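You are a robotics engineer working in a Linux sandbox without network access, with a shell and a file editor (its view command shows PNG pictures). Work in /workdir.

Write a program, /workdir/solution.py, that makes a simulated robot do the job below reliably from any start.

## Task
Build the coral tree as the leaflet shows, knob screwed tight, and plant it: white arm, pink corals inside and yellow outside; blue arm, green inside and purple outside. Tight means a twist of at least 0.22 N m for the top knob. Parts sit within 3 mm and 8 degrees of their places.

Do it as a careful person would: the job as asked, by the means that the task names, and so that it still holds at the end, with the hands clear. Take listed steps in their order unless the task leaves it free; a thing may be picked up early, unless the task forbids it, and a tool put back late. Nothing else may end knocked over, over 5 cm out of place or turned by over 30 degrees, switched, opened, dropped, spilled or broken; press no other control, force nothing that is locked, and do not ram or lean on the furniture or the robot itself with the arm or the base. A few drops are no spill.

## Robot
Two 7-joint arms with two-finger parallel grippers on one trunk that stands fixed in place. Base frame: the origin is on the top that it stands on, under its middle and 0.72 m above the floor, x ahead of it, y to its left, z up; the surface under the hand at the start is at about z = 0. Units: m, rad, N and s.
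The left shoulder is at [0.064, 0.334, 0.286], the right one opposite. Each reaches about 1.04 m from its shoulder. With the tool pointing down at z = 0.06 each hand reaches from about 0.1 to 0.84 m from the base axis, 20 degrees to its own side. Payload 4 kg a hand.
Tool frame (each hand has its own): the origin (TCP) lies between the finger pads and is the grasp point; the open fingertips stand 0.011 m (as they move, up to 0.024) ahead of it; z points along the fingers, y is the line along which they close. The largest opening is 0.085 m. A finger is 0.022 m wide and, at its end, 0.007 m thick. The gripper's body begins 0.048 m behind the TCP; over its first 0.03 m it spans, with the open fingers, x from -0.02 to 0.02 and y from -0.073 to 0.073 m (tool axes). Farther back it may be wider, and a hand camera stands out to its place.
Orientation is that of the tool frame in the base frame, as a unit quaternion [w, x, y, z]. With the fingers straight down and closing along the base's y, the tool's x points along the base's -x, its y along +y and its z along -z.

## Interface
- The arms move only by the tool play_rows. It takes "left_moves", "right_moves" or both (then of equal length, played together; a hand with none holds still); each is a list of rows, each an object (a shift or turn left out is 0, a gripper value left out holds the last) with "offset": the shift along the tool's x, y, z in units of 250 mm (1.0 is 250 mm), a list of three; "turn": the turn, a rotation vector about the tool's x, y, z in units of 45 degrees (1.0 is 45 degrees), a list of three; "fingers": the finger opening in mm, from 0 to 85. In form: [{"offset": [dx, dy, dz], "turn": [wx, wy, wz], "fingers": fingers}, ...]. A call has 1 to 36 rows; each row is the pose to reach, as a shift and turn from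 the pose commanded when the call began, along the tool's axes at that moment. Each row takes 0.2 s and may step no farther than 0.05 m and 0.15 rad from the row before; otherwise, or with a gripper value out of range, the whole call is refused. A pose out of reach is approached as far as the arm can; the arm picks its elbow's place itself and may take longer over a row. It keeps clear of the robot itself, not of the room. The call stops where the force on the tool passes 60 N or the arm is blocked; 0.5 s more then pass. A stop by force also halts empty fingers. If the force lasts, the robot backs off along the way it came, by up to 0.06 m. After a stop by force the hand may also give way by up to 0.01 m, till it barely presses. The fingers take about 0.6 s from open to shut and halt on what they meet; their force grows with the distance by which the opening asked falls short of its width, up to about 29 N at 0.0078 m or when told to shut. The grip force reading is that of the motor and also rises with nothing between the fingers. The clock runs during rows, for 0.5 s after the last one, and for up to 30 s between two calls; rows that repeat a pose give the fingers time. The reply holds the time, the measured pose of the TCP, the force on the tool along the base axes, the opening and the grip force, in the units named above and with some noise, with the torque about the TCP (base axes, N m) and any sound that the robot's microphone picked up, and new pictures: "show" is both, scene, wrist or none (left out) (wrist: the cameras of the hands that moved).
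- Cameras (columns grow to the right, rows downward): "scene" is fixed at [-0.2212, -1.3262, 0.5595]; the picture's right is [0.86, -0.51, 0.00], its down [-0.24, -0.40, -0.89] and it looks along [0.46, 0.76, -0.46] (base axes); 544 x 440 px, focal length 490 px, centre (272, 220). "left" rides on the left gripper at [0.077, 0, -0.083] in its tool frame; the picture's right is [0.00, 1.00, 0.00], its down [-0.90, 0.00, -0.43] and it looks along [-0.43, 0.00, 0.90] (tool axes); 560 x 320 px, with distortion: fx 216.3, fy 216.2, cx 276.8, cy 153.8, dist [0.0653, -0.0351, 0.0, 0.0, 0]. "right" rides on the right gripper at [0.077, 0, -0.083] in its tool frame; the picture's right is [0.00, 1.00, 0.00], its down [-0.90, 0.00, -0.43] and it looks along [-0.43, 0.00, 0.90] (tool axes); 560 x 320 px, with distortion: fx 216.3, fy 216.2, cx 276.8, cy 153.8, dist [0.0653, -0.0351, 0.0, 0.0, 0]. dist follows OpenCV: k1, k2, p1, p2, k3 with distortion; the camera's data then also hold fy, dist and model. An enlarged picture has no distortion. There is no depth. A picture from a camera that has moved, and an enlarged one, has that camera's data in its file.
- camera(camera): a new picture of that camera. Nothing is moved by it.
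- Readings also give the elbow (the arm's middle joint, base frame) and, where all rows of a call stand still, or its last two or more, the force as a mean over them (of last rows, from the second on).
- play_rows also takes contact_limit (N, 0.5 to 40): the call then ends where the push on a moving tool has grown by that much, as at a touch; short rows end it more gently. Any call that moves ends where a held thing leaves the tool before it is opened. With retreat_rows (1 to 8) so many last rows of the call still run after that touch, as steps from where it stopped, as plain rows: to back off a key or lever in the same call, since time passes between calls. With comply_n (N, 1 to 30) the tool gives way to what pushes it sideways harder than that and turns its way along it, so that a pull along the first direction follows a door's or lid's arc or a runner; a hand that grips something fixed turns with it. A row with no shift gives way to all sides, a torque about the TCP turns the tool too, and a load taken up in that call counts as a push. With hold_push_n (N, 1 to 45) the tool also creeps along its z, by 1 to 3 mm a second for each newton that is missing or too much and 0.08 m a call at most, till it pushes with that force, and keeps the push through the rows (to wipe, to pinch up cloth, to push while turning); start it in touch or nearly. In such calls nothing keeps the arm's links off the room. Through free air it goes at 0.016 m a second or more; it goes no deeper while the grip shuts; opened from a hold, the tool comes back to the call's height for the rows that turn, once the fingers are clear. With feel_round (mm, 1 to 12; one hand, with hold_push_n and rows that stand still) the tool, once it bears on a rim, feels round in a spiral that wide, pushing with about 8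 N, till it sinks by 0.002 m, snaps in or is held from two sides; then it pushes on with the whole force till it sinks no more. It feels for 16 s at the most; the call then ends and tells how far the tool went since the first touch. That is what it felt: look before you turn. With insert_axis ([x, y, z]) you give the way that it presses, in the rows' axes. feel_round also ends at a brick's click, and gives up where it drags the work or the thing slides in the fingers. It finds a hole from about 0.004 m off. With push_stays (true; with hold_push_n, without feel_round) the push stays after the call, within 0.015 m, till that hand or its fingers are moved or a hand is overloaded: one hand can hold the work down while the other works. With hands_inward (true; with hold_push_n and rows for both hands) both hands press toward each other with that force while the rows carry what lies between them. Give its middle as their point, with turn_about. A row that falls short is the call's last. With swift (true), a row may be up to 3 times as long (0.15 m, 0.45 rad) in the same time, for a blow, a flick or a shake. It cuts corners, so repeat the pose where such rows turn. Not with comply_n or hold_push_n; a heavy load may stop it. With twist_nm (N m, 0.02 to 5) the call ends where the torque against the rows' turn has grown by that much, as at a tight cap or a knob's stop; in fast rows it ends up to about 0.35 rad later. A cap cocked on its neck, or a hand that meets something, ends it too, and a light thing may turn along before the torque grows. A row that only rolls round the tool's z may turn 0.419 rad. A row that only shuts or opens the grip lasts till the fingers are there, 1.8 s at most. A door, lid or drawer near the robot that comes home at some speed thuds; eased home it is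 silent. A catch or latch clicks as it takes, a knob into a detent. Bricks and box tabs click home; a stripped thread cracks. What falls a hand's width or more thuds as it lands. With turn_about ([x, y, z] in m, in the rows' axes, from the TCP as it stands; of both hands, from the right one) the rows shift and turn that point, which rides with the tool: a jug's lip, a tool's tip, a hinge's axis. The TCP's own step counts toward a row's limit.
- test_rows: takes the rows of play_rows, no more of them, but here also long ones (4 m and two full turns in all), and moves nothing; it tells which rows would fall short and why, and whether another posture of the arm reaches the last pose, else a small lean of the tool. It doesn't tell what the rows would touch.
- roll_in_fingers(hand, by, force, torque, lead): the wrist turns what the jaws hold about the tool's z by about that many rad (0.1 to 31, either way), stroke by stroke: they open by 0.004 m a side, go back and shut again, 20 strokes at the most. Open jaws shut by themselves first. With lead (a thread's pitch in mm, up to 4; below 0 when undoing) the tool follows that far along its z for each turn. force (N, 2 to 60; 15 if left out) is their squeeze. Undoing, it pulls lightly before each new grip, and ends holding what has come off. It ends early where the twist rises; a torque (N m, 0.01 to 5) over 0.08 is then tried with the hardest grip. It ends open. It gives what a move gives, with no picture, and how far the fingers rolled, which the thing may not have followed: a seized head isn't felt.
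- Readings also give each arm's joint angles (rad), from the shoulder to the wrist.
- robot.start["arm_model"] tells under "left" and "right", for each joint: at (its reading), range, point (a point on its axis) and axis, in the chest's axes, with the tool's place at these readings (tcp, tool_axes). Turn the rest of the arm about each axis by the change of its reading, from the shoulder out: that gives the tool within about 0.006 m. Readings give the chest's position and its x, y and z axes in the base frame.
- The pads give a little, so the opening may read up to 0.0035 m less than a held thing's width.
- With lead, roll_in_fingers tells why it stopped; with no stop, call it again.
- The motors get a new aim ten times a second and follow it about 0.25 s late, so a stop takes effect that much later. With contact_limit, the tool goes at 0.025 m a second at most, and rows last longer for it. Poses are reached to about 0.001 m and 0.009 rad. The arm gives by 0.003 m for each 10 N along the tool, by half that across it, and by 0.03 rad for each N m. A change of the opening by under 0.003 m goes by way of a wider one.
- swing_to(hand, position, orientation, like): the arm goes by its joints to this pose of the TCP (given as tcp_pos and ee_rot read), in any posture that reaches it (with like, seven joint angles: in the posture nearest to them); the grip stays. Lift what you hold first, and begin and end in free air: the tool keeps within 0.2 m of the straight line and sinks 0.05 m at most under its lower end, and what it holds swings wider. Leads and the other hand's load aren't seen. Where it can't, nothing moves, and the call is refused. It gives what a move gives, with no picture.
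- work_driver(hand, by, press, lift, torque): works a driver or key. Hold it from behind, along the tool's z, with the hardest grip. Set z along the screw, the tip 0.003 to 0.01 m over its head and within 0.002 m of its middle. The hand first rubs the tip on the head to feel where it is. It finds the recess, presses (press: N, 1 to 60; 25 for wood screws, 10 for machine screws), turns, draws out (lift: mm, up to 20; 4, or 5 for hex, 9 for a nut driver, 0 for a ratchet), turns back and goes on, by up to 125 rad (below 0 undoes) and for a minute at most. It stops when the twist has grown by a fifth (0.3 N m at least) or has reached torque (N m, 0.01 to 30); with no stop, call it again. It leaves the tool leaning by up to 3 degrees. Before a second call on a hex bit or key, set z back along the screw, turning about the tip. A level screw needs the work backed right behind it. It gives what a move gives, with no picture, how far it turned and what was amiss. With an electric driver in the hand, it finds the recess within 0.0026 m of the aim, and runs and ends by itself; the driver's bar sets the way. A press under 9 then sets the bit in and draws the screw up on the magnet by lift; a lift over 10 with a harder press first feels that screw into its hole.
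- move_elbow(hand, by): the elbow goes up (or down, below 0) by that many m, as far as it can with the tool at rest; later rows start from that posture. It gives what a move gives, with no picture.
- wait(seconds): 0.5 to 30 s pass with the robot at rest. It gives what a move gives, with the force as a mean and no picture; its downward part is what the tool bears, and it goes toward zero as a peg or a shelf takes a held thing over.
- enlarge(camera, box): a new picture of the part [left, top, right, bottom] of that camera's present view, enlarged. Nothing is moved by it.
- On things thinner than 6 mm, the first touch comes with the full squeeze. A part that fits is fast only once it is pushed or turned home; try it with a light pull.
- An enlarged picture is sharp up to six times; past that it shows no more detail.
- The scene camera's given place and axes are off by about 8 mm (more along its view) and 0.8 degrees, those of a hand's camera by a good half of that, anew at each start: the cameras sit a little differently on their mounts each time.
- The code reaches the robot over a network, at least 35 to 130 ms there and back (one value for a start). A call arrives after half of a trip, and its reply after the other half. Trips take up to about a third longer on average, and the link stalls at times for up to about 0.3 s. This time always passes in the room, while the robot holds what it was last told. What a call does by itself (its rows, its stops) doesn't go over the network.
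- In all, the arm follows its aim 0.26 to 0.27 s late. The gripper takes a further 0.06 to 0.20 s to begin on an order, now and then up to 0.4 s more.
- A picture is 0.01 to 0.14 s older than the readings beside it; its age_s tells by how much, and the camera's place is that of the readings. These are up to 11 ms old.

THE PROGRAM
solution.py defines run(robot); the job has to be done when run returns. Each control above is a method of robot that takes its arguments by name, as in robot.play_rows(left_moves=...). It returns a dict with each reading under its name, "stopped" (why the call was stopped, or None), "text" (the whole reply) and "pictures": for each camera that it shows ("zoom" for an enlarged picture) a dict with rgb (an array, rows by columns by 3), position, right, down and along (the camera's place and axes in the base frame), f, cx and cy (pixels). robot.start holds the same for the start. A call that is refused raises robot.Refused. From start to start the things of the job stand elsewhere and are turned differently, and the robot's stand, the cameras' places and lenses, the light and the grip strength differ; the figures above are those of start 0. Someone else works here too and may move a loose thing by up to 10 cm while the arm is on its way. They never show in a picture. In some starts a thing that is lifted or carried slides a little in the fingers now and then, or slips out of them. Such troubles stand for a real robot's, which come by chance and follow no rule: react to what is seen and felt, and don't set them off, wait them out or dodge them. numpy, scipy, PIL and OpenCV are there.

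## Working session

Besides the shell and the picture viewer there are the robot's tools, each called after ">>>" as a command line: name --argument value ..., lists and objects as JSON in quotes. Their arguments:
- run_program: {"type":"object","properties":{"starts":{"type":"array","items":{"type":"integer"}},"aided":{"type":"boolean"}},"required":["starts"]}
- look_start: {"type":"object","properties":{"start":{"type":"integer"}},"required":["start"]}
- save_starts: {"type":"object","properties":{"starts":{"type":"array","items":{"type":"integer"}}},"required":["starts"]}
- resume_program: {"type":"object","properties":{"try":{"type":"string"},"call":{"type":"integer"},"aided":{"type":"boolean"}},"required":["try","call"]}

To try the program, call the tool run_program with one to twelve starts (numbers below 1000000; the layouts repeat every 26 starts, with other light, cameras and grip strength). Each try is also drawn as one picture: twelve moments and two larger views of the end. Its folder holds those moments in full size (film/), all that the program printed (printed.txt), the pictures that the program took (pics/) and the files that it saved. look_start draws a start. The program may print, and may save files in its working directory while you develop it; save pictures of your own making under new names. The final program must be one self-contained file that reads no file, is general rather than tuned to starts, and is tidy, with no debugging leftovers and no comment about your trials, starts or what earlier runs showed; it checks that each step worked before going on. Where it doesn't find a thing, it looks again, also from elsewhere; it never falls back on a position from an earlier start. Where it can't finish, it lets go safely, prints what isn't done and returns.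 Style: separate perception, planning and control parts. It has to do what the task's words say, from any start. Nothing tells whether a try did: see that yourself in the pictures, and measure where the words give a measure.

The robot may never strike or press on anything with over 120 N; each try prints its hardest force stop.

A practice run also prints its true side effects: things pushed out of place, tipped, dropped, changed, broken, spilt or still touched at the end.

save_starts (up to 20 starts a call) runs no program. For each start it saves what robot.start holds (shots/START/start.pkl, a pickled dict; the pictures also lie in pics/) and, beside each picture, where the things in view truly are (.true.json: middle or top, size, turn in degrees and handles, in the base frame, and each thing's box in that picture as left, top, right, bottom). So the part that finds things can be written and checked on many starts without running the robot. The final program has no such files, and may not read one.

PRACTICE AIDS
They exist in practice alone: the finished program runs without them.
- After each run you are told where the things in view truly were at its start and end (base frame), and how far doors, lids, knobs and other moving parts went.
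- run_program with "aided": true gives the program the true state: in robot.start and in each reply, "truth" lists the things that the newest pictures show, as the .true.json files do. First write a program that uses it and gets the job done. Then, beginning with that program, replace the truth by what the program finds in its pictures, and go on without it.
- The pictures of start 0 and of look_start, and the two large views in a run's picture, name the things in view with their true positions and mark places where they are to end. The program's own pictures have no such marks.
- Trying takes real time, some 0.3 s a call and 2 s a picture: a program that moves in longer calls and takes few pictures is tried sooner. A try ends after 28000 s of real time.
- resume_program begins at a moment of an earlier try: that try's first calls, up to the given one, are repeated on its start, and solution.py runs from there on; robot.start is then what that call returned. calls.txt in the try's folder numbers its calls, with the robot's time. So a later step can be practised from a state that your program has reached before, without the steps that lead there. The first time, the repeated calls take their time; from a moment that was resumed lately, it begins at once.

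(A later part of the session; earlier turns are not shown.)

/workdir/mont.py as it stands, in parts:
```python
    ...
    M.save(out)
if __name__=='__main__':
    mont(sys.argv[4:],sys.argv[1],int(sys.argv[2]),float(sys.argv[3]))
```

>>> run_program --starts '[0]' --aided true

```text
start 0: the program ran to its end; ended at 73 s after 116 calls; force stops 0; side effects: none; picture: runs/005_start0/film.png
truly, at the start (base frame, m): ballast weight middle [0.162, -0.366, 0.008], turned -104.0 degrees; ballast weight middle [0.395, -0.311, 0.008], turned -84.0 degrees; long collar middle [0.105, -0.747, 0.025], turned -65.0 degrees; white arm middle [0.248, -0.917, 0.006], turned -6.0 degrees; long collar middle [0.161, -0.674, 0.025], turned -97.0 degrees; blue arm middle [0.273, -0.825, 0.006], turned 1.0 degrees; short collar middle [0.298, -0.75, 0.013], turned -85.0 degrees; number tag middle [0.337, -0.678, 0.004], turned -88.0 degrees; pink coral middle [0.186, -0.188, 0.033], turned -103.0 degrees; pink coral middle [0.304, -0.158, 0.033], turned -53.0 degrees; yellow coral middle [0.356, -0.171, 0.041], turned -103.0 degrees; yellow coral middle [0.238, -0.2, 0.041], turned -53.0 degrees; green coral middle [0.199, -0.133, 0.029], turned -103.0 degrees; green coral middle [0.291, -0.213, 0.029], turned -53.0 degrees; purple coral middle [0.251, -0.146, 0.037], turned -103.0 degrees; purple coral middle [0.343, -0.225, 0.037], turned -53.0 degrees
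truly, at the end (base frame, m): ballast weight middle [0.162, -0.366, 0.008], turned -104.0 degrees; ballast weight middle [0.395, -0.311, 0.008], turned -84.0 degrees; long collar middle [0.105, -0.747, 0.025], turned -65.0 degrees; white arm middle [0.248, -0.917, 0.006], turned -6.0 degrees; long collar middle [0.161, -0.674, 0.025], turned -97.0 degrees; blue arm middle [0.273, -0.825, 0.006], turned 1.0 degrees; short collar middle [0.298, -0.75, 0.013], turned -85.0 degrees; number tag middle [0.337, -0.678, 0.004], turned -88.0 degrees; pink coral middle [0.186, -0.188, 0.033], turned -103.0 degrees; pink coral middle [0.304, -0.158, 0.033], turned -53.0 degrees; yellow coral middle [0.356, -0.171, 0.041], turned -103.0 degrees; yellow coral middle [0.238, -0.2, 0.041], turned -53.0 degrees; green coral middle [0.199, -0.133, 0.029], turned -103.0 degrees; green coral middle [0.291, -0.213, 0.029], turned -53.0 degrees; purple coral middle [0.251, -0.146, 0.037], turned -103.0 degrees; purple coral middle [0.343, -0.225, 0.037], turned -53.0 degrees
 -1.993] None
right t 48.5 at [ 0.1    -0.8504  0.22  ] err [ 0.  -0.4  0. ] [ 0.0077 -0.0021 -0.0047] F [0.4, -0.5, -0.5] [0.0, 0.01, 0.0] op 0.0363 0.0 q [-1.274, 0.59, 0.387, 1.36, -0.225, 1.243, -1.997] None
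right t 50.2 at [ 0.1    -0.8503  0.22  ] err [ 0.  -0.3  0. ] [-0.0014  0.0024  0.0016] F [0.3, 0.4, -0.5] [0.0, 0.0, 0.0] op 0.0 20.6 q [-1.269, 0.585, 0.387, 1.368, -0.222, 1.232, -1.991] None
right t 54.3 at [ 0.2995 -0.7485  0.2999] err [-0.5  1.5 -0.1] [-0.0042  0.0042  0.0057] F [0.4, 0.5, -0.2] [-0.03, 0.0, 0.01] op 0.0856 0.0 q [-1.119, 0.428, -0.11, 1.337, 0.052, 1.377, -0.557] None
right t 57.9 at [ 0.3615 -0.3294  0.3015] err [1.5 0.6 1.5] [ 0.0014 -0.0071 -0.0028] F [0.2, 0.3, 0.0] [-0.01, -0.03, 0.02] op 0.0856 0.2 q [-0.469, 0.014, -0.468, 1.868, 0.005, 1.255, -1.574] None
right t 60.2 at [ 0.4048 -0.319   0.0992] err [-1.0939 -1.7104 -0.4743] [-0.0021  0.0023 -0.0007] F [0.1, 0.1, -0.4] [-0.06, 0.02, 0.01] op 0.0856 0.1 q [-0.454, 0.546, -0.614, 2.046, 0.379, 0.749, -0.92] None
right t 62.0 at [ 0.3852 -0.3112  0.1001] err [ 0.7412 -0.2     0.1574] [-0.0023  0.0003  0.0038] F [-0.9, 0.5, 0.5] [0.01, -0.05, -0.01] op 0.0856 0.1 q [-0.412, 0.387, -0.6, 2.342, 0.693, 0.38, -0.766] None
right t 63.6 at [ 0.2526 -0.3195  0.1076] err [-1.2939 -0.2104 -0.0743] [ 0.0036 -0.0074 -0.0011] F [-0.2, -1.0, 0.2] [0.02, 0.0, 0.0] op 0.0856 0.1 q [-0.672, 0.271, -0.763, 2.487, 0.262, 0.536, -0.836] None
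right t 65.6 at [ 0.25   -0.3165  0.1075] err [17.5412 -3.5    -0.4426] [ 0.0581  0.1982 -0.41  ] F [-0.3, 0.8, -1.8] [0.01, -0.04, -0.04] op 0.0856 0.1 q [-0.805, 0.288, -0.981, 2.531, 0.443, 0.506, -0.967] None
right t 67.3 at [ 0.3228 -0.1929  0.1183] err [-1.4349 -0.455  -0.137 ] [0.0016 0.0058 0.0016] F [0.5, 0.0, 0.1] [0.02, -0.02, 0.01] op 0.0856 0.0 q [-0.157, 0.419, -0.81, 2.234, 0.487, 0.674, -1.522] None
right t 69.3 at [ 0.2978 -0.1886  0.1162] err [3.4521 1.4    1.4239] [ 0.0073  0.0257 -0.0414] F [-0.3, 0.0, 0.0] [-0.01, 0.04, -0.04] op 0.0856 0.0 q [-0.093, 0.398, -1.114, 2.531, 1.276, 0.654, -2.138] None
right t 70.9 at [ 0.225  -0.1678  0.1194] err [ 0.7651 -0.355   0.963 ] [ 0.0014 -0.0024 -0.0022] F [-1.1, 0.4, -0.1] [0.0, 0.0, 0.0] op 0.0856 0.0 q [-0.195, 0.459, -1.251, 2.414, 0.709, 0.703, -2.126] None
right t 72.9 at [ 0.2068 -0.1649  0.1166] err [12.4521  0.1     1.8239] [ 0.0313  0.143  -0.2124] F [0.1, 0.0, -0.3] [0.01, -0.01, 0.01] op 0.0856 0.0 q [0.052, 0.618, -1.506, 2.529, 1.084, 0.972, -2.597] None
121.75980162620544
```

```bash
cd /workdir; cut -c1-230 runs/005_start0/printed.txt | head -24; cat > show.py <<'E'
import sys,pickle,numpy as np,cv2
def sheet(ims,out='tmp/a.png',cols=3,scale=1.,labels=None,gamma=1.):
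    ims=[cv2.resize(i,None,fx=scale,fy=scale,interpolation=cv2.INTER_CUBIC if scale>=1 else cv2.INTER_AREA) for i in ims]
    if gamma!=1: ims=[(255*(i/255.)**gamma).astype(np.uint8) for i in ims]
    h=max(i.shape[0] for i in ims);w=max(i.shape[1] for i in ims)
    M=np.zeros((h*((len(ims)+cols-1)//cols),w*cols,3),np.uint8)
    for k,i in enumerate(ims):
        if i.ndim==2: i=np.dstack([i]*3)
        i=np.ascontiguousarray(i)
        if labels: cv2.putText(i,str(labels[k]),(3,14),0,.5,(255,255,0),1)
        M[k//cols*h:k//cols*h+i.shape[0],k%cols*w:k%cols*w+i.shape[1]]=i
    cv2.imwrite(out,M[...,::-1])
if __name__=='__main__':
    L=pickle.load(open(sys.argv[1],'rb')); idx=eval(sys.argv[2])
    sheet([L[i]['rgb'] for i in idx],sys.argv[3],int(sys.argv[4]),float(sys.argv[5]),[f"{i} {L[i]['tag']}" for i in idx],float(sys.argv[6]) if len(sys.argv)>6 else 1)
E
python3 -c "
import pickle
L=pickle.load(open('runs/005_start0/log.pkl','rb'))
print([(i,p['tag'],int(p['f'])) for i,p in enumerate(L)]); print(L[0]['truth'][:2] if isinstance(L[0]['truth'],list) else L[0]['truth'])"
python3 show.py runs/005_start0/log.pkl "[1,2,3,6,7,8,11,12,13,21,22,24]" tmp/a.png 3 1
python3 show.py runs/005_start0/log.pkl "[40,42,44,46,48,51,67,69,71,73,75,77]" tmp/b.png 3 1
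python3 show.py runs/005_start0/log.pkl "[52,55,58,61,63,65,53,56,59,54,57,60]" tmp/c.png 3 1 .6
```

```text
left t 2.1 at [0.4614 0.2501 0.3602] err [1.4 0.1 0.2] [-0.004 -0.002  0.   ] F [0.5, 1.3, -0.2] [0.02, 0.01, 0.0] op 0.0855 0.0 q [0.374, 0.227, 0.237, 1.431, -0.056, 1.487, 3.005] None
right t 3.7 at [ 0.3294 -0.5806  0.2986] err [-0.6 -0.6 -1.4] [ 0.    -0.002  0.   ] F [0.6, 0.2, -0.3] [0.0, -0.03, -0.05] op 0.0852 0.1 q [-0.401, 0.161, 0.417, 1.723, -0.07, 1.272, -2.309] None
right t 5.1 at [ 0.3302 -0.5257  0.214 ] err [1.3716 1.3    1.7931] [-0.002   0.0051  0.0004] F [-0.7, 1.9, -0.8] [0.02, 0.03, -0.02] op 0.0852 0.1 q [-0.194, 0.461, 0.375, 1.707, 0.07, 1.379, -2.604] None
right t 6.7 at [ 0.2267 -0.527   0.2316] err [-0.76   0.    -2.182] [-0.002 -0.006  0.004] F [-0.2, -0.3, 0.3] [0.06, 0.01, -0.02] op 0.0852 0.1 q [-0.386, -0.042, 0.478, 2.162, 0.019, 1.012, -2.285] None
right t 9.3 at [ 0.2847 -0.5491  0.2241] err [-0.1656 -1.0826  0.9109] [ 0.0028  0.0051 -0.0027] F [0.1, -0.1, -0.7] [0.01, 0.01, 0.01] op 0.0852 0.2 q [-0.286, 0.106, 0.353, 2.061, 0.168, 0.974, -1.555] None
right t 12.0 at [ 0.32  -0.567  0.23 ] err [-0.1321  0.0661  0.3731] [ 0.0026 -0.0067  0.001 ] F [0.3, -0.7, -0.1] [0.01, 0.0, 0.01] op 0.0852 0.1 q [-0.469, 0.133, 0.288, 1.993, -0.023, 0.935, -0.281] None
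right t 14.6 at [ 0.3221 -0.5268  0.2233] err [0.8312 0.2    0.1109] [-0.0038  0.0063 -0.0023] F [0.1, 0.7, -0.3] [-0.02, -0.02, -0.02] op 0.0852 0.1 q [-0.564, 0.061, 0.201, 2.11, -0.166, 0.855, 0.864] None
right t 18.3 at [ 0.2966 -0.5525  0.2236] err [-0.4    -1.2312  0.4109] [ 0.0018 -0.0029 -0.0012] F [0.1, 0.2, -0.6] [0.01, 0.02, -0.03] op 0.0852 0.1 q [-0.417, 0.066, 0.225, 2.103, 0.159, 0.873, -1.028] None
right t 21.8 at [ 0.2716 -0.5261  0.2224] err [-1.1312  0.9    -0.7891] [ 0.0038 -0.0003 -0.0023] F [0.5, -0.4, 0.6] [-0.04, 0.0, 0.0] op 0.0852 0.1 q [-0.314, 0.164, 0.38, 2.002, 0.054, 1.124, -2.477] None
right t 23.6 at [ 0.277  -0.5141  0.2235] err [1.0174 0.7656 0.3109] [-0.003   0.0003  0.0022] F [0.0, -0.1, 0.1] [-0.02, 0.01, 0.01] op 0.0852 0.0 q [-0.339, 0.176, 0.393, 1.984, -0.03, 1.164, -2.916] None
right t 25.8 at [ 0.3003 -0.7503  0.301 ] err [ 0.3 -0.3  1. ] [0.004 0.    0.   ] F [0.5, 0.1, -0.4] [-0.02, -0.01, 0.02] op 0.0852 0.0 q [-0.791, 0.443, 0.424, 1.335, -0.182, 1.405, -1.932] None
right t 27.6 at [ 0.3448 -0.6792  0.1047] err [-0.0635 -1.2    -0.8769] [-0.004  -0.0023  0.0003] F [0.3, 0.2, -1.1] [-0.01, -0.01, 0.01] op 0.0852 0.2 q [-0.562, 0.663, 0.375, 1.677, -0.113, 0.949, -2.196] None
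right t 28.9 at [ 0.3037 -0.7492  0.1123] err [-2.1635  0.8    -0.2769] [-0.002  -0.0023  0.0002] F [0.8, -0.8, 0.8] [0.04, -0.03, -0.01] op 0.0852 0.1 q [-0.719, 0.703, 0.389, 1.564, -0.117, 1.005, -2.04] None
right t 30.5 at [ 0.1702 -0.6731  0.1284] err [1.3365 0.9    0.8231] [ 0.002   0.0057 -0.0002] F [0.0, 0.4, 0.0] [-0.04, 0.01, -0.02] op 0.0852 0.0 q [-0.801, 0.443, 0.436, 2.005, -0.021, 0.796, -1.922] None
right t 32.2 at [ 0.2816 -0.8266  0.1089] err [ 0.7365 -1.6    -0.6769] [ 0.002   0.0037 -0.0002] F [-1.0, -0.1, 1.4] [0.03, 0.01, 0.03] op 0.0852 0.0 q [-0.864, 0.817, 0.377, 1.337, -0.124, 1.107, -1.943] None
right t 33.5 at [ 0.2568 -0.9183  0.1107] err [ 0.9365 -1.3     1.1231] [-0.002  -0.0023  0.0002] F [0.5, -1.1, -0.8] [-0.01, 0.0, 0.01] op 0.0852 0.0 q [-1.019, 0.972, 0.377, 0.983, -0.155, 1.278, -1.845] None
right t 36.8 at [ 0.26   -0.861   0.1099] err [0.     1.1365 0.3231] [-0.0038  0.0034  0.0068] F [-0.5, -0.2, 0.0] [0.0, 0.0, 0.0] op 0.0852 0.0 q [-1.21, 0.698, -0.058, 1.541, 0.159, 0.747, -0.504] None
right t 39.2 at [ 0.0988 -0.8519  0.2185] err [-1.2 -1.9 -1.5] [ 0.0047 -0.0042 -0.0044] F [-0.9, -0.2, 0.0] [-0.02, 0.01, -0.01] op 0.0852 0.1 q [-1.487, 0.578, 0.024, 1.351, -0.019, 1.216, -0.585] None
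right t 41.0 at [ 0.0996 -0.849   0.2203] err [-0.4  1.   0.3] [-0.0017 -0.001  -0.0044] F [0.6, 0.6, 0.0] [0.01, 0.01, -0.03] op 0.0365 0.0 q [-1.482, 0.565, 0.026, 1.365, -0.016, 1.21, -0.59] None
right t 42.7 at [ 0.0996 -0.849   0.2202] err [-0.4  1.   0.2] [-0.0017 -0.001   0.0028] F [-0.3, -0.2, -1.1] [-0.01, 0.0, -0.03] op 0.0 23.6 q [-1.484, 0.567, 0.024, 1.365, -0.016, 1.208, -0.581] None
right t 46.8 at [ 0.1006 -0.8493  0.2195] err [ 0.6  0.7 -0.5] [-0.0014  0.0024  0.0016] F [-0.5, 0.6, -0.2] [0.04, -0.01, 0.0] op 0.0849 0.0 q [-1.267, 0.583, 0.387, 1.374, -0.22, 1.229, -1.993] None
right t 48.5 at [ 0.1    -0.8504  0.22  ] err [ 0.  -0.4  0. ] [ 0.0077 -0.0021 -0.0047] F [0.4, -0.5, -0.5] [0.0, 0.01, 0.0] op 0.0363 0.0 q [-1.274, 0.59, 0.387, 1.36, -0.225, 1.243, -1.997] None
right t 50.2 at [ 0.1    -0.8503  0.22  ] err [ 0.  -0.3  0. ] [-0.0014  0.0024  0.0016] F [0.3, 0.4, -0.5] [0.0, 0.0, 0.0] op 0.0 20.6 q [-1.269, 0.585, 0.387, 1.368, -0.222, 1.232, -1.991] None
right t 54.3 at [ 0.2995 -0.7485  0.2999] err [-0.5  1.5 -0.1] [-0.0042  0.0042  0.0057] F [0.4, 0.5, -0.2] [-0.03, 0.0, 0.01] op 0.0856 0.0 q [-1.119, 0.428, -0.11, 1.337, 0.052, 1.377, -0.557] None
[(0, 'base', 216), (1, 'base', 412), (2, 'post', 782), (3, 'pins', 1375), (4, 'pins', 1378), (5, 'base', 216), (6, 'base', 444), (7, 'post', 1019), (8, 'pins', 1496), (9, 'pins', 1496), (10, 'base', 216), (11, 'base', 423), (12, 'post', 871), (13, 'pins', 1505), (14, 'pins', 1333), (15, 'base', 216), (16, 'base', 433), (17, 'post', 946), (18, 'pins', 1572), (19, 'pins', 1382), (20, 'base', 216), (21, 'base', 422), (22, 'post', 871), (23, 'pins', 1435), (24, 'pins', 1408), (25, 'base', 216), (26, 'base', 423), (27, 'post', 872), (28, 'pins', 1509), (29, 'pins', 1333), (30, 'base', 216), (31, 'base',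 420), (32, 'post', 862), (33, 'pins', 1404), (34, 'pins', 1408), (35, 'base', 216), (36, 'base', 422), (37, 'post', 861), (38, 'pins', 1353), (39, 'pins', 1471), (40, 'tag', 1059), (41, 'tag', 216), (42, 'short', 1059), (43, 'short', 216), (44, 'long', 801), (45, 'long', 216), (46, 'blue', 1059), (47, 'blue', 216), (48, 'white', 1061), (49, 'white', 216), (50, 'bars', 216), (51, 'bars', 345), (52, 'grip', 1268), (53, 'grip', 216), (54, 'fingers', 513), (55, 'grip', 1268), (56, 'grip', 216), (57, 'fingers', 513), (58, 'grip', 1268), (59, 'grip', 216), (60, 'fingers', 513), (61, 'grip', 1268), (62, 'grip', 216), (63, 'grip', 1268), (64, 'grip', 216), (65, 'grip', 1268), (66, 'grip', 216), (67, 'weight', 670), (68, 'weight', 216), (69, 'weight', 676), (70, 'weight', 216), (71, 'knob', 1014), (72, 'knob', 216), (73, 'knob', 1012), (74, 'knob', 216), (75, 'corals', 505), (76, 'corals', 216), (77, 'corals', 509), (78, 'corals', 216), (79, 'corals', 508), (80, 'corals', 216), (81, 'corals', 505), (82, 'corals', 216)]
[{'name': 'ballast weight', 'centre': [0.162, -0.366, 0.008], 'size': [0.048, 0.06, 0.016], 'yaw': -104.0, 'tilt': 0, 'foot_top_z': [0.0, 0.016]}, {'name': 'ballast weight', 'centre': [0.395, -0.311, 0.008], 'size': [0.048, 0.06, 0.016], 'yaw': -84.0, 'tilt': 0, 'foot_top_z': [0.0, 0.016]}]
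```

View /workdir/tmp/a.png

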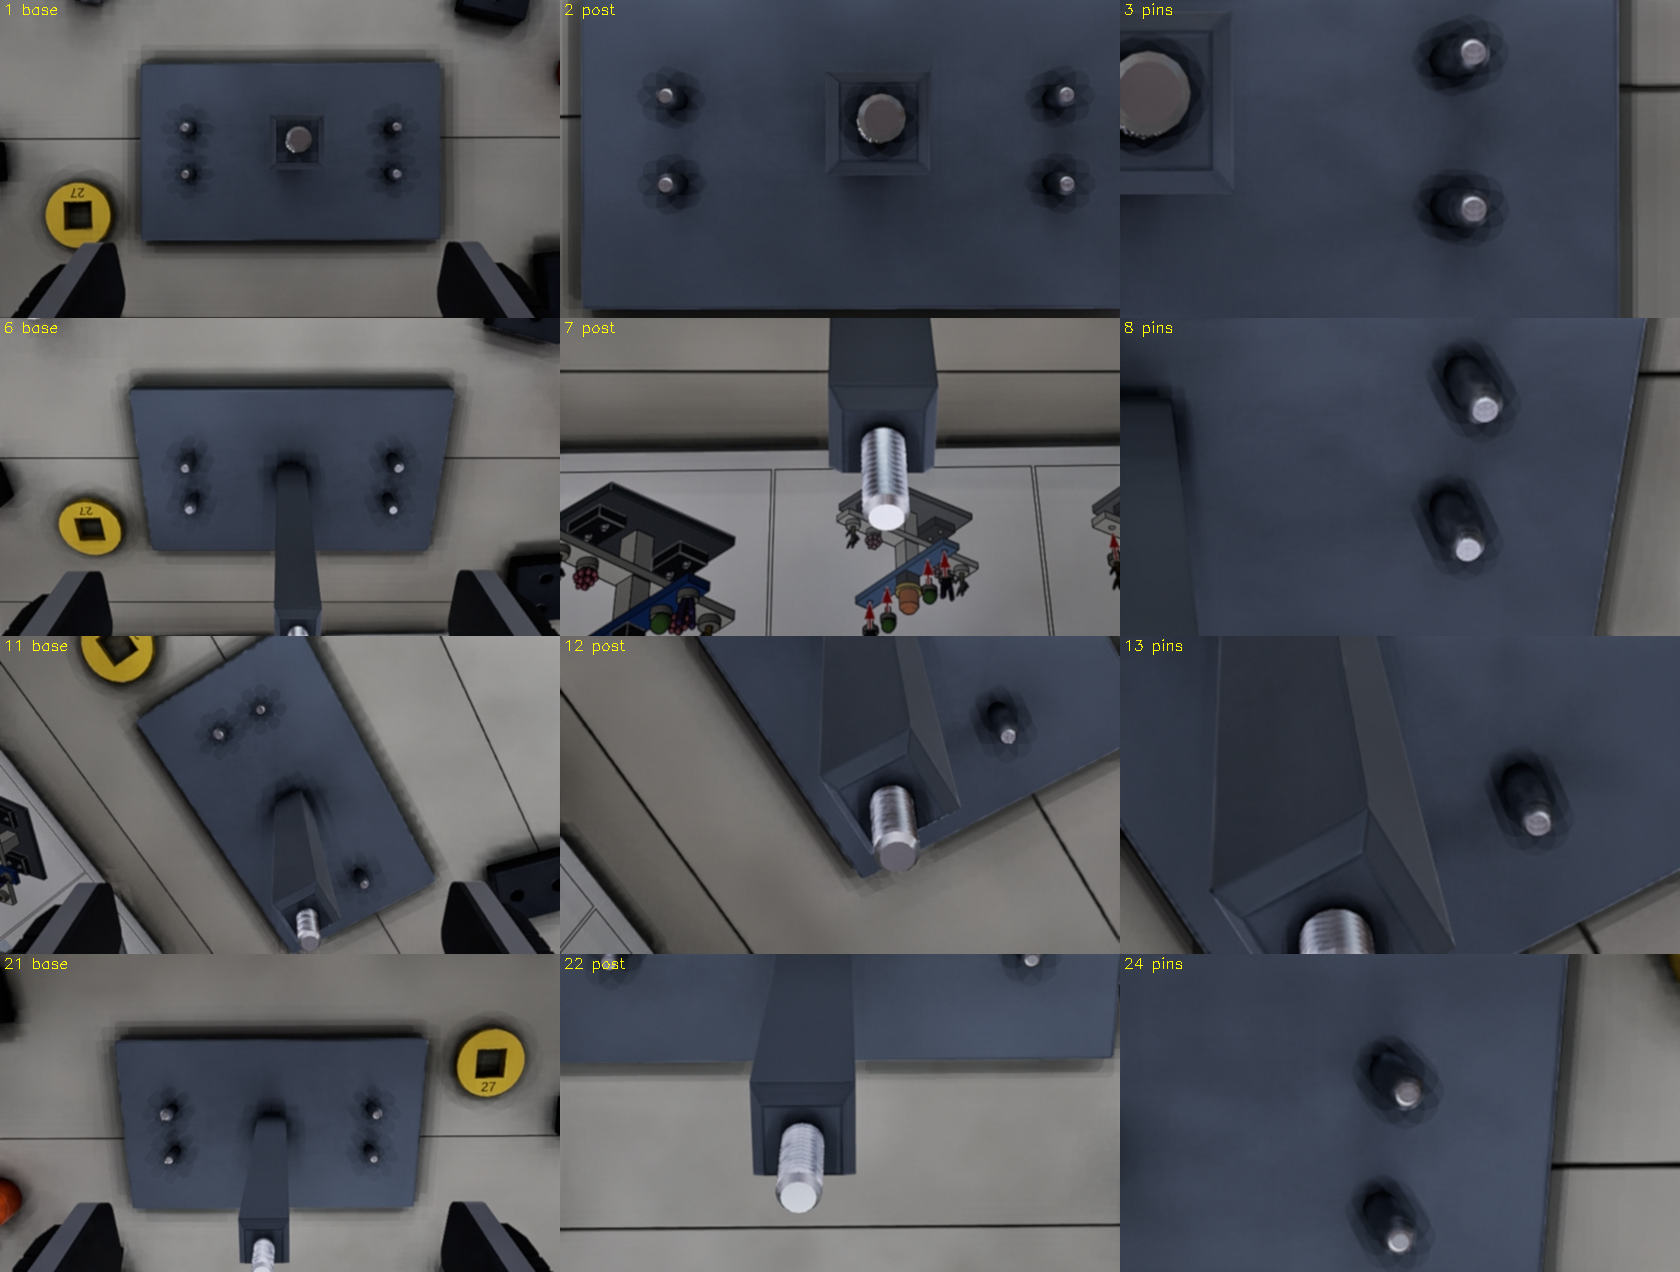

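View /workdir/tmp/b.png

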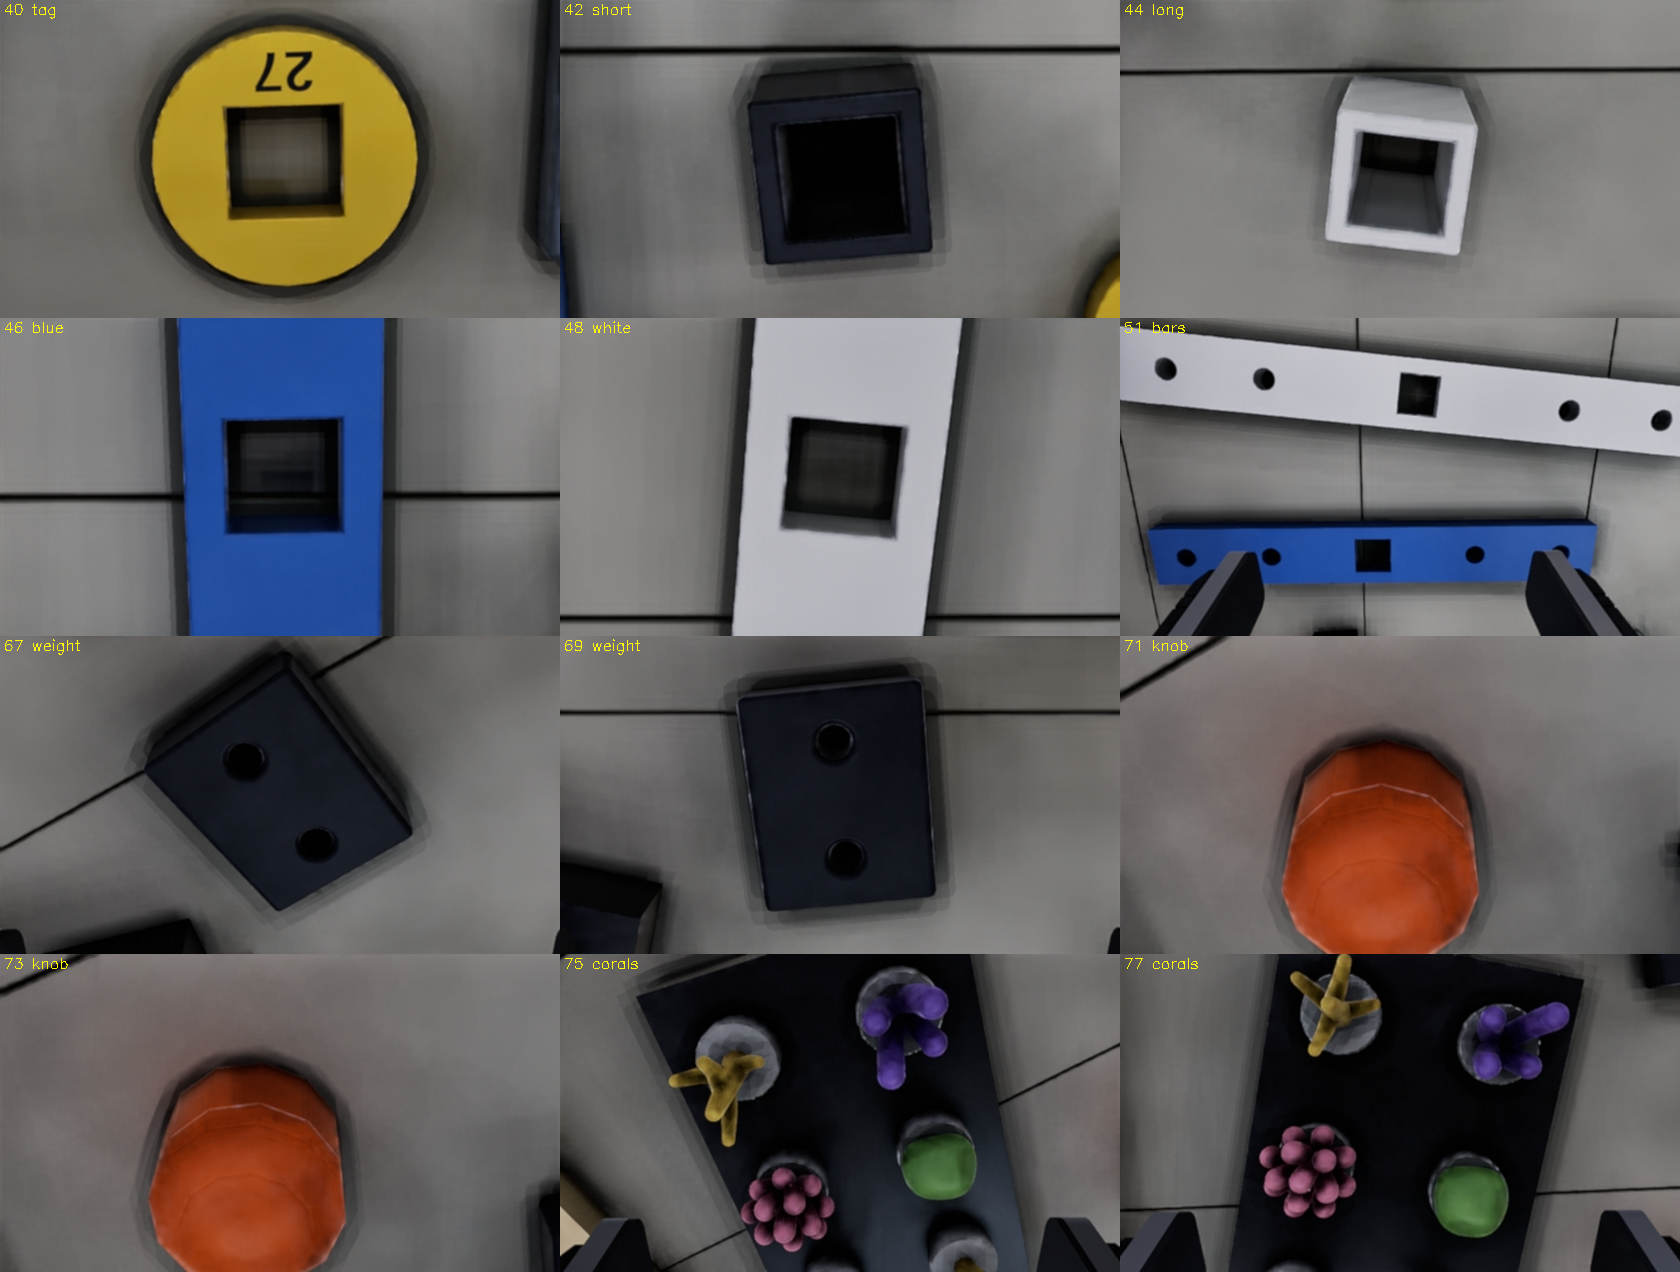

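View /workdir/tmp/c.png

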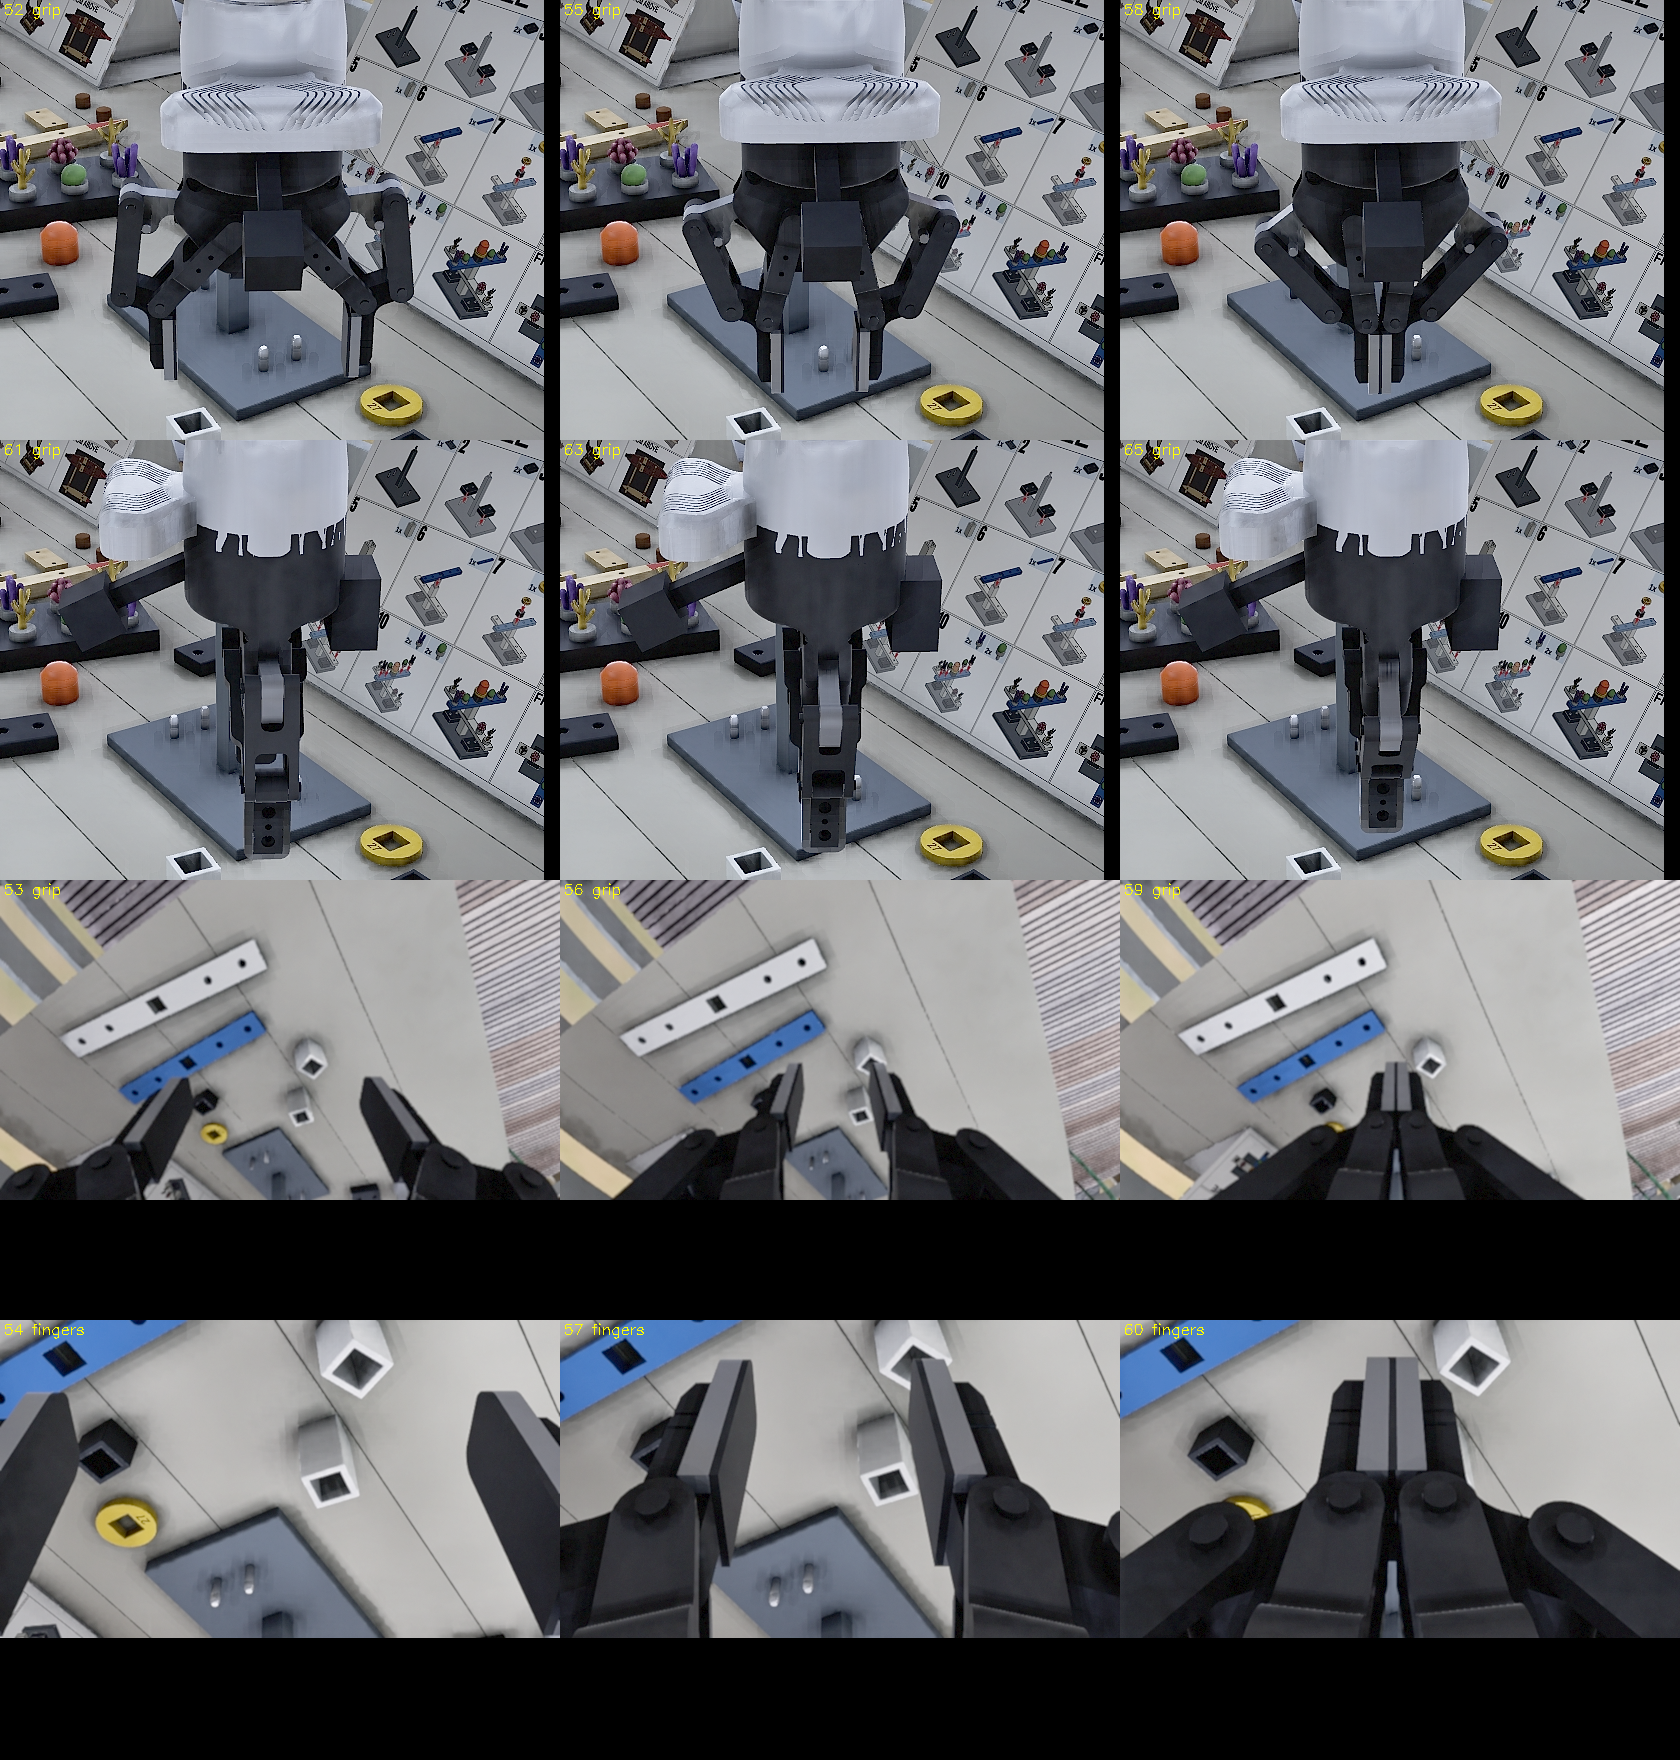

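```bash
cd /workdir; python3 - <<'E'
import pickle,numpy as np,re
from scipy.spatial.transform import Rotation as Ro
np.set_printoptions(precision=4,suppress=True,linewidth=200)
L=pickle.load(open('runs/005_start0/log.pkl','rb'))
for i,p in enumerate(L):
    if 'pose' in p and (p['f']<220 or i<5):
        t,R=p['pose']; Rc=np.array([p['right'],p['down'],p['along']]).T
        print(i,t,(R.T@(p['position']-t)*1e3).round(2),Ro.from_matrix(R.T@Rc).as_euler('zxy'))
d=pickle.load(open('shots/0/start.pkl','rb'))
def fk(m,q,chest):
    R=np.eye(3);t=np.zeros(3)
    for a,pt,dq in zip(np.array(m['axis']),np.array(m['point']),np.array(q)-m['at']):
        r=Ro.from_rotvec(a/np.linalg.norm(a)*dq).as_matrix()
        t=t+R@(pt-r@pt);R=R@r
    return R@m['tcp']+t+chest,R@np.array(m['tool_axes']).T
for l in open('runs/005_start0/printed.txt'):
    if l.startswith('right'):
        at=np.array(re.search(r'at \[(.*?)\]',l)[1].split(),float); q=eval(re.search(r'q (\[.*?\])',l)[1])
        print(at,((fk(d['arm_model']['right'],q,d['chest position'])[0]-at)*1e3).round(1))
for h in ('left','right'):
    m=d['arm_model'][h]
    R=np.eye(3);t=np.zeros(3)
    for a,pt,dq in zip(np.array(m['axis']),np.array(m['point']),-np.array(m['at'])):
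        print(h,R@pt+t,R@a)
        r=Ro.from_rotvec(a/np.linalg.norm(a)*dq).as_matrix()
        t=t+R@(pt-r@pt);R=R@r
    print(fk(m,np.zeros(7),0))
E
```

```text
0 [ 0.3302 -0.5257  0.214 ] [ 77.35  -0.09 -82.46] [ 1.5696 -0.0004 -0.4479]
1 [ 0.3302 -0.5257  0.214 ] [ 77.21  -0.19 -82.41] [ 1.5695 -0.0006 -0.4483]
2 [ 0.3302 -0.5257  0.214 ] [ 77.17  -0.19 -82.32] [ 1.5696 -0.0009 -0.4484]
3 [ 0.3302 -0.5257  0.214 ] [ 77.22  -0.29 -82.19] [ 1.5697 -0.0011 -0.4485]
4 [ 0.3302 -0.5257  0.214 ] [ 77.22  -0.29 -82.19] [ 1.5698 -0.0013 -0.4486]
5 [ 0.2267 -0.527   0.2316] [ 77.1   -0.26 -83.26] [ 1.5709 -0.0014 -0.4456]
10 [ 0.2847 -0.5491  0.2241] [ 77.62   0.38 -83.08] [ 1.571   0.0007 -0.4464]
15 [ 0.32  -0.567  0.23 ] [ 76.85   0.59 -83.35] [ 1.5698  0.0015 -0.4444]
20 [ 0.3221 -0.5268  0.2233] [ 76.49   0.32 -83.06] [ 1.5688  0.0011 -0.4439]
25 [ 0.2966 -0.5525  0.2236] [ 76.97   0.25 -83.31] [ 1.5683  0.0023 -0.4451]
30 [ 0.2716 -0.5261  0.2224] [ 76.93  -0.38 -83.43] [ 1.5696 -0.0007 -0.4462]
35 [ 0.277  -0.5141  0.2235] [ 76.99  -0.32 -82.87] [ 1.5698 -0.0014 -0.4464]
41 [ 0.3448 -0.6792  0.1047] [ 77.29   0.04 -83.08] [ 1.5708 -0.0013 -0.4446]
43 [ 0.3037 -0.7492  0.1123] [ 77.35  -0.48 -82.87] [ 1.5707  0.0002 -0.4447]
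45 [ 0.1702 -0.6731  0.1284] [ 76.95  -0.32 -83.15] [ 1.5702 -0.0013 -0.4459]
47 [ 0.2816 -0.8266  0.1089] [ 77.34   0.08 -83.  ] [ 1.5696  0.0008 -0.4475]
49 [ 0.2568 -0.9183  0.1107] [ 77.74  -0.08 -82.8 ] [ 1.5707 -0.0011 -0.4481]
50 [ 0.26   -0.861   0.1099] [ 77.     0.94 -82.75] [ 1.5698  0.002  -0.446 ]
53 [ 0.0988 -0.8519  0.2185] [ 77.24   0.62 -82.88] [ 1.57    0.0012 -0.4467]
56 [ 0.0996 -0.849   0.2203] [ 77.5    0.2  -83.02] [ 1.57    0.0002 -0.4462]
59 [ 0.0996 -0.849   0.2202] [ 77.56   0.26 -83.02] [ 1.5689 -0.0002 -0.4465]
62 [ 0.1006 -0.8493  0.2195] [ 77.16  -0.45 -83.29] [ 1.5706 -0.0033 -0.4455]
64 [ 0.1    -0.8504  0.22  ] [ 77.19  -0.31 -83.24] [ 1.5717 -0.0011 -0.4469]
66 [ 0.1    -0.8503  0.22  ] [ 76.8   -0.47 -83.29] [ 1.5702 -0.0034 -0.4457]
68 [ 0.4048 -0.319   0.0992] [ 76.89   0.91 -83.1 ] [ 1.5714  0.0016 -0.4442]
70 [ 0.3852 -0.3112  0.1001] [ 76.48   0.75 -83.2 ] [ 1.5702  0.0016 -0.4433]
72 [ 0.2526 -0.3195  0.1076] [ 77.28   0.13 -83.57] [ 1.5702  0.0016 -0.4464]
74 [ 0.25   -0.3165  0.1075] [ 76.61   0.72 -83.05] [ 1.5708  0.0014 -0.4428]
76 [ 0.3228 -0.1929  0.1183] [ 76.73   0.59 -83.15] [ 1.5686  0.0014 -0.4422]
78 [ 0.2978 -0.1886  0.1162] [ 76.38   0.2  -83.25] [ 1.5693  0.0002 -0.4434]
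80 [ 0.225  -0.1678  0.1194] [ 76.8    0.04 -82.89] [ 1.5699 -0.0002 -0.4453]
82 [ 0.2068 -0.1649  0.1166] [ 76.6    0.15 -83.13] [ 1.569  -0.0009 -0.4436]
[ 0.3294 -0.5806  0.2986] [-0.   0.4 -0.3]
[ 0.3302 -0.5257  0.214 ] [-0.5  0.2 -0.4]
[ 0.2267 -0.527   0.2316] [ 0.2 -0.5  0.1]
[ 0.2847 -0.5491  0.2241] [-0.2 -0.8  0.2]
[ 0.32  -0.567  0.23 ] [-0.2  0.   0. ]
[ 0.3221 -0.5268  0.2233] [-0.3  0.1  0.1]
[ 0.2966 -0.5525  0.2236] [-0.2 -0.2  0.5]
[ 0.2716 -0.5261  0.2224] [ 0.3 -0.4  0.1]
[ 0.277  -0.5141  0.2235] [-0.2  0.1  0.1]
[ 0.3003 -0.7503  0.301 ] [-0.1  0.1  0.2]
[ 0.3448 -0.6792  0.1047] [-0.1 -0.  -0.3]
[ 0.3037 -0.7492  0.1123] [0.3 0.5 0.1]
[ 0.1702 -0.6731  0.1284] [ 0.3 -0.7  0.4]
[ 0.2816 -0.8266  0.1089] [ 0.2  0.5 -0.5]
[ 0.2568 -0.9183  0.1107] [ 0.5 -0.4  0.7]
[ 0.26   -0.861   0.1099] [-0.1  0.3 -0.3]
[ 0.0988 -0.8519  0.2185] [ 0.4 -0.3 -0. ]
[ 0.0996 -0.849   0.2203] [ 0.1 -0.   0.8]
[ 0.0996 -0.849   0.2202] [ 0.  -0.5 -0.1]
[ 0.1006 -0.8493  0.2195] [-0.1  0.3 -0.4]
[ 0.1    -0.8504  0.22  ] [-0.6 -0.  -0.4]
[ 0.1    -0.8503  0.22  ] [ 0.4 -0.2 -0.1]
[ 0.2995 -0.7485  0.2999] [ 0.3  0.2 -0. ]
[ 0.3615 -0.3294  0.3015] [-0.3  0.  -0.1]
[ 0.4048 -0.319   0.0992] [-0.3 -0.4  0.3]
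[ 0.3852 -0.3112  0.1001] [ 0.1 -0.4  0.2]
[ 0.2526 -0.3195  0.1076] [ 0.7 -0.1  0.3]
[ 0.25   -0.3165  0.1075] [-0.4 -0.   0.1]
[ 0.3228 -0.1929  0.1183] [-0.2 -0.4 -0.1]
[ 0.2978 -0.1886  0.1162] [-0.1 -0.9  0.1]
[ 0.225  -0.1678  0.1194] [-0.1 -0.1 -0. ]
[ 0.2068 -0.1649  0.1166] [-0.2 -0.3  0. ]
left [ 0.06    0.33   -0.1283] [ 0.  0. -1.]
left [0.06   0.3354 0.    ] [0.0001 1.     0.    ]
left [0.06   0.3418 0.2104] [0.0001 0.     1.    ]
left [0.06   0.3354 0.4208] [ 0.0001  1.     -0.    ]
left [0.06   0.3291 0.6292] [ 0.0001 -0.0001  1.    ]
left [0.06   0.3289 0.7352] [0.0002 1.     0.    ]
left [0.06   0.3287 0.9027] [ 0.0001 -0.      1.    ]
(array([0.0601, 0.3286, 1.0447]), array([[-1.    , -0.0002,  0.0001],
       [ 0.0002, -1.    , -0.    ],
       [ 0.0001, -0.    ,  1.    ]]))
right [ 0.06   -0.33   -0.1283] [0. 0. 1.]
right [ 0.06   -0.3353 -0.    ] [-0.  1.  0.]
right [ 0.06   -0.3417  0.2104] [ 0. -0. -1.]
right [ 0.06   -0.3354  0.4208] [-0.      1.     -0.0001]
right [ 0.06   -0.329   0.6292] [ 0.0001 -0.     -1.    ]
right [ 0.06   -0.3289  0.7352] [-0.0001  1.     -0.0001]
right [ 0.0599 -0.3286  0.9027] [ 0.0001 -0.0001 -1.    ]
(array([ 0.0599, -0.3286,  1.0447]), array([[-1.    ,  0.0001, -0.0001],
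       [-0.0001, -1.    ,  0.0001],
       [-0.0001,  0.0001,  1.    ]]))
```

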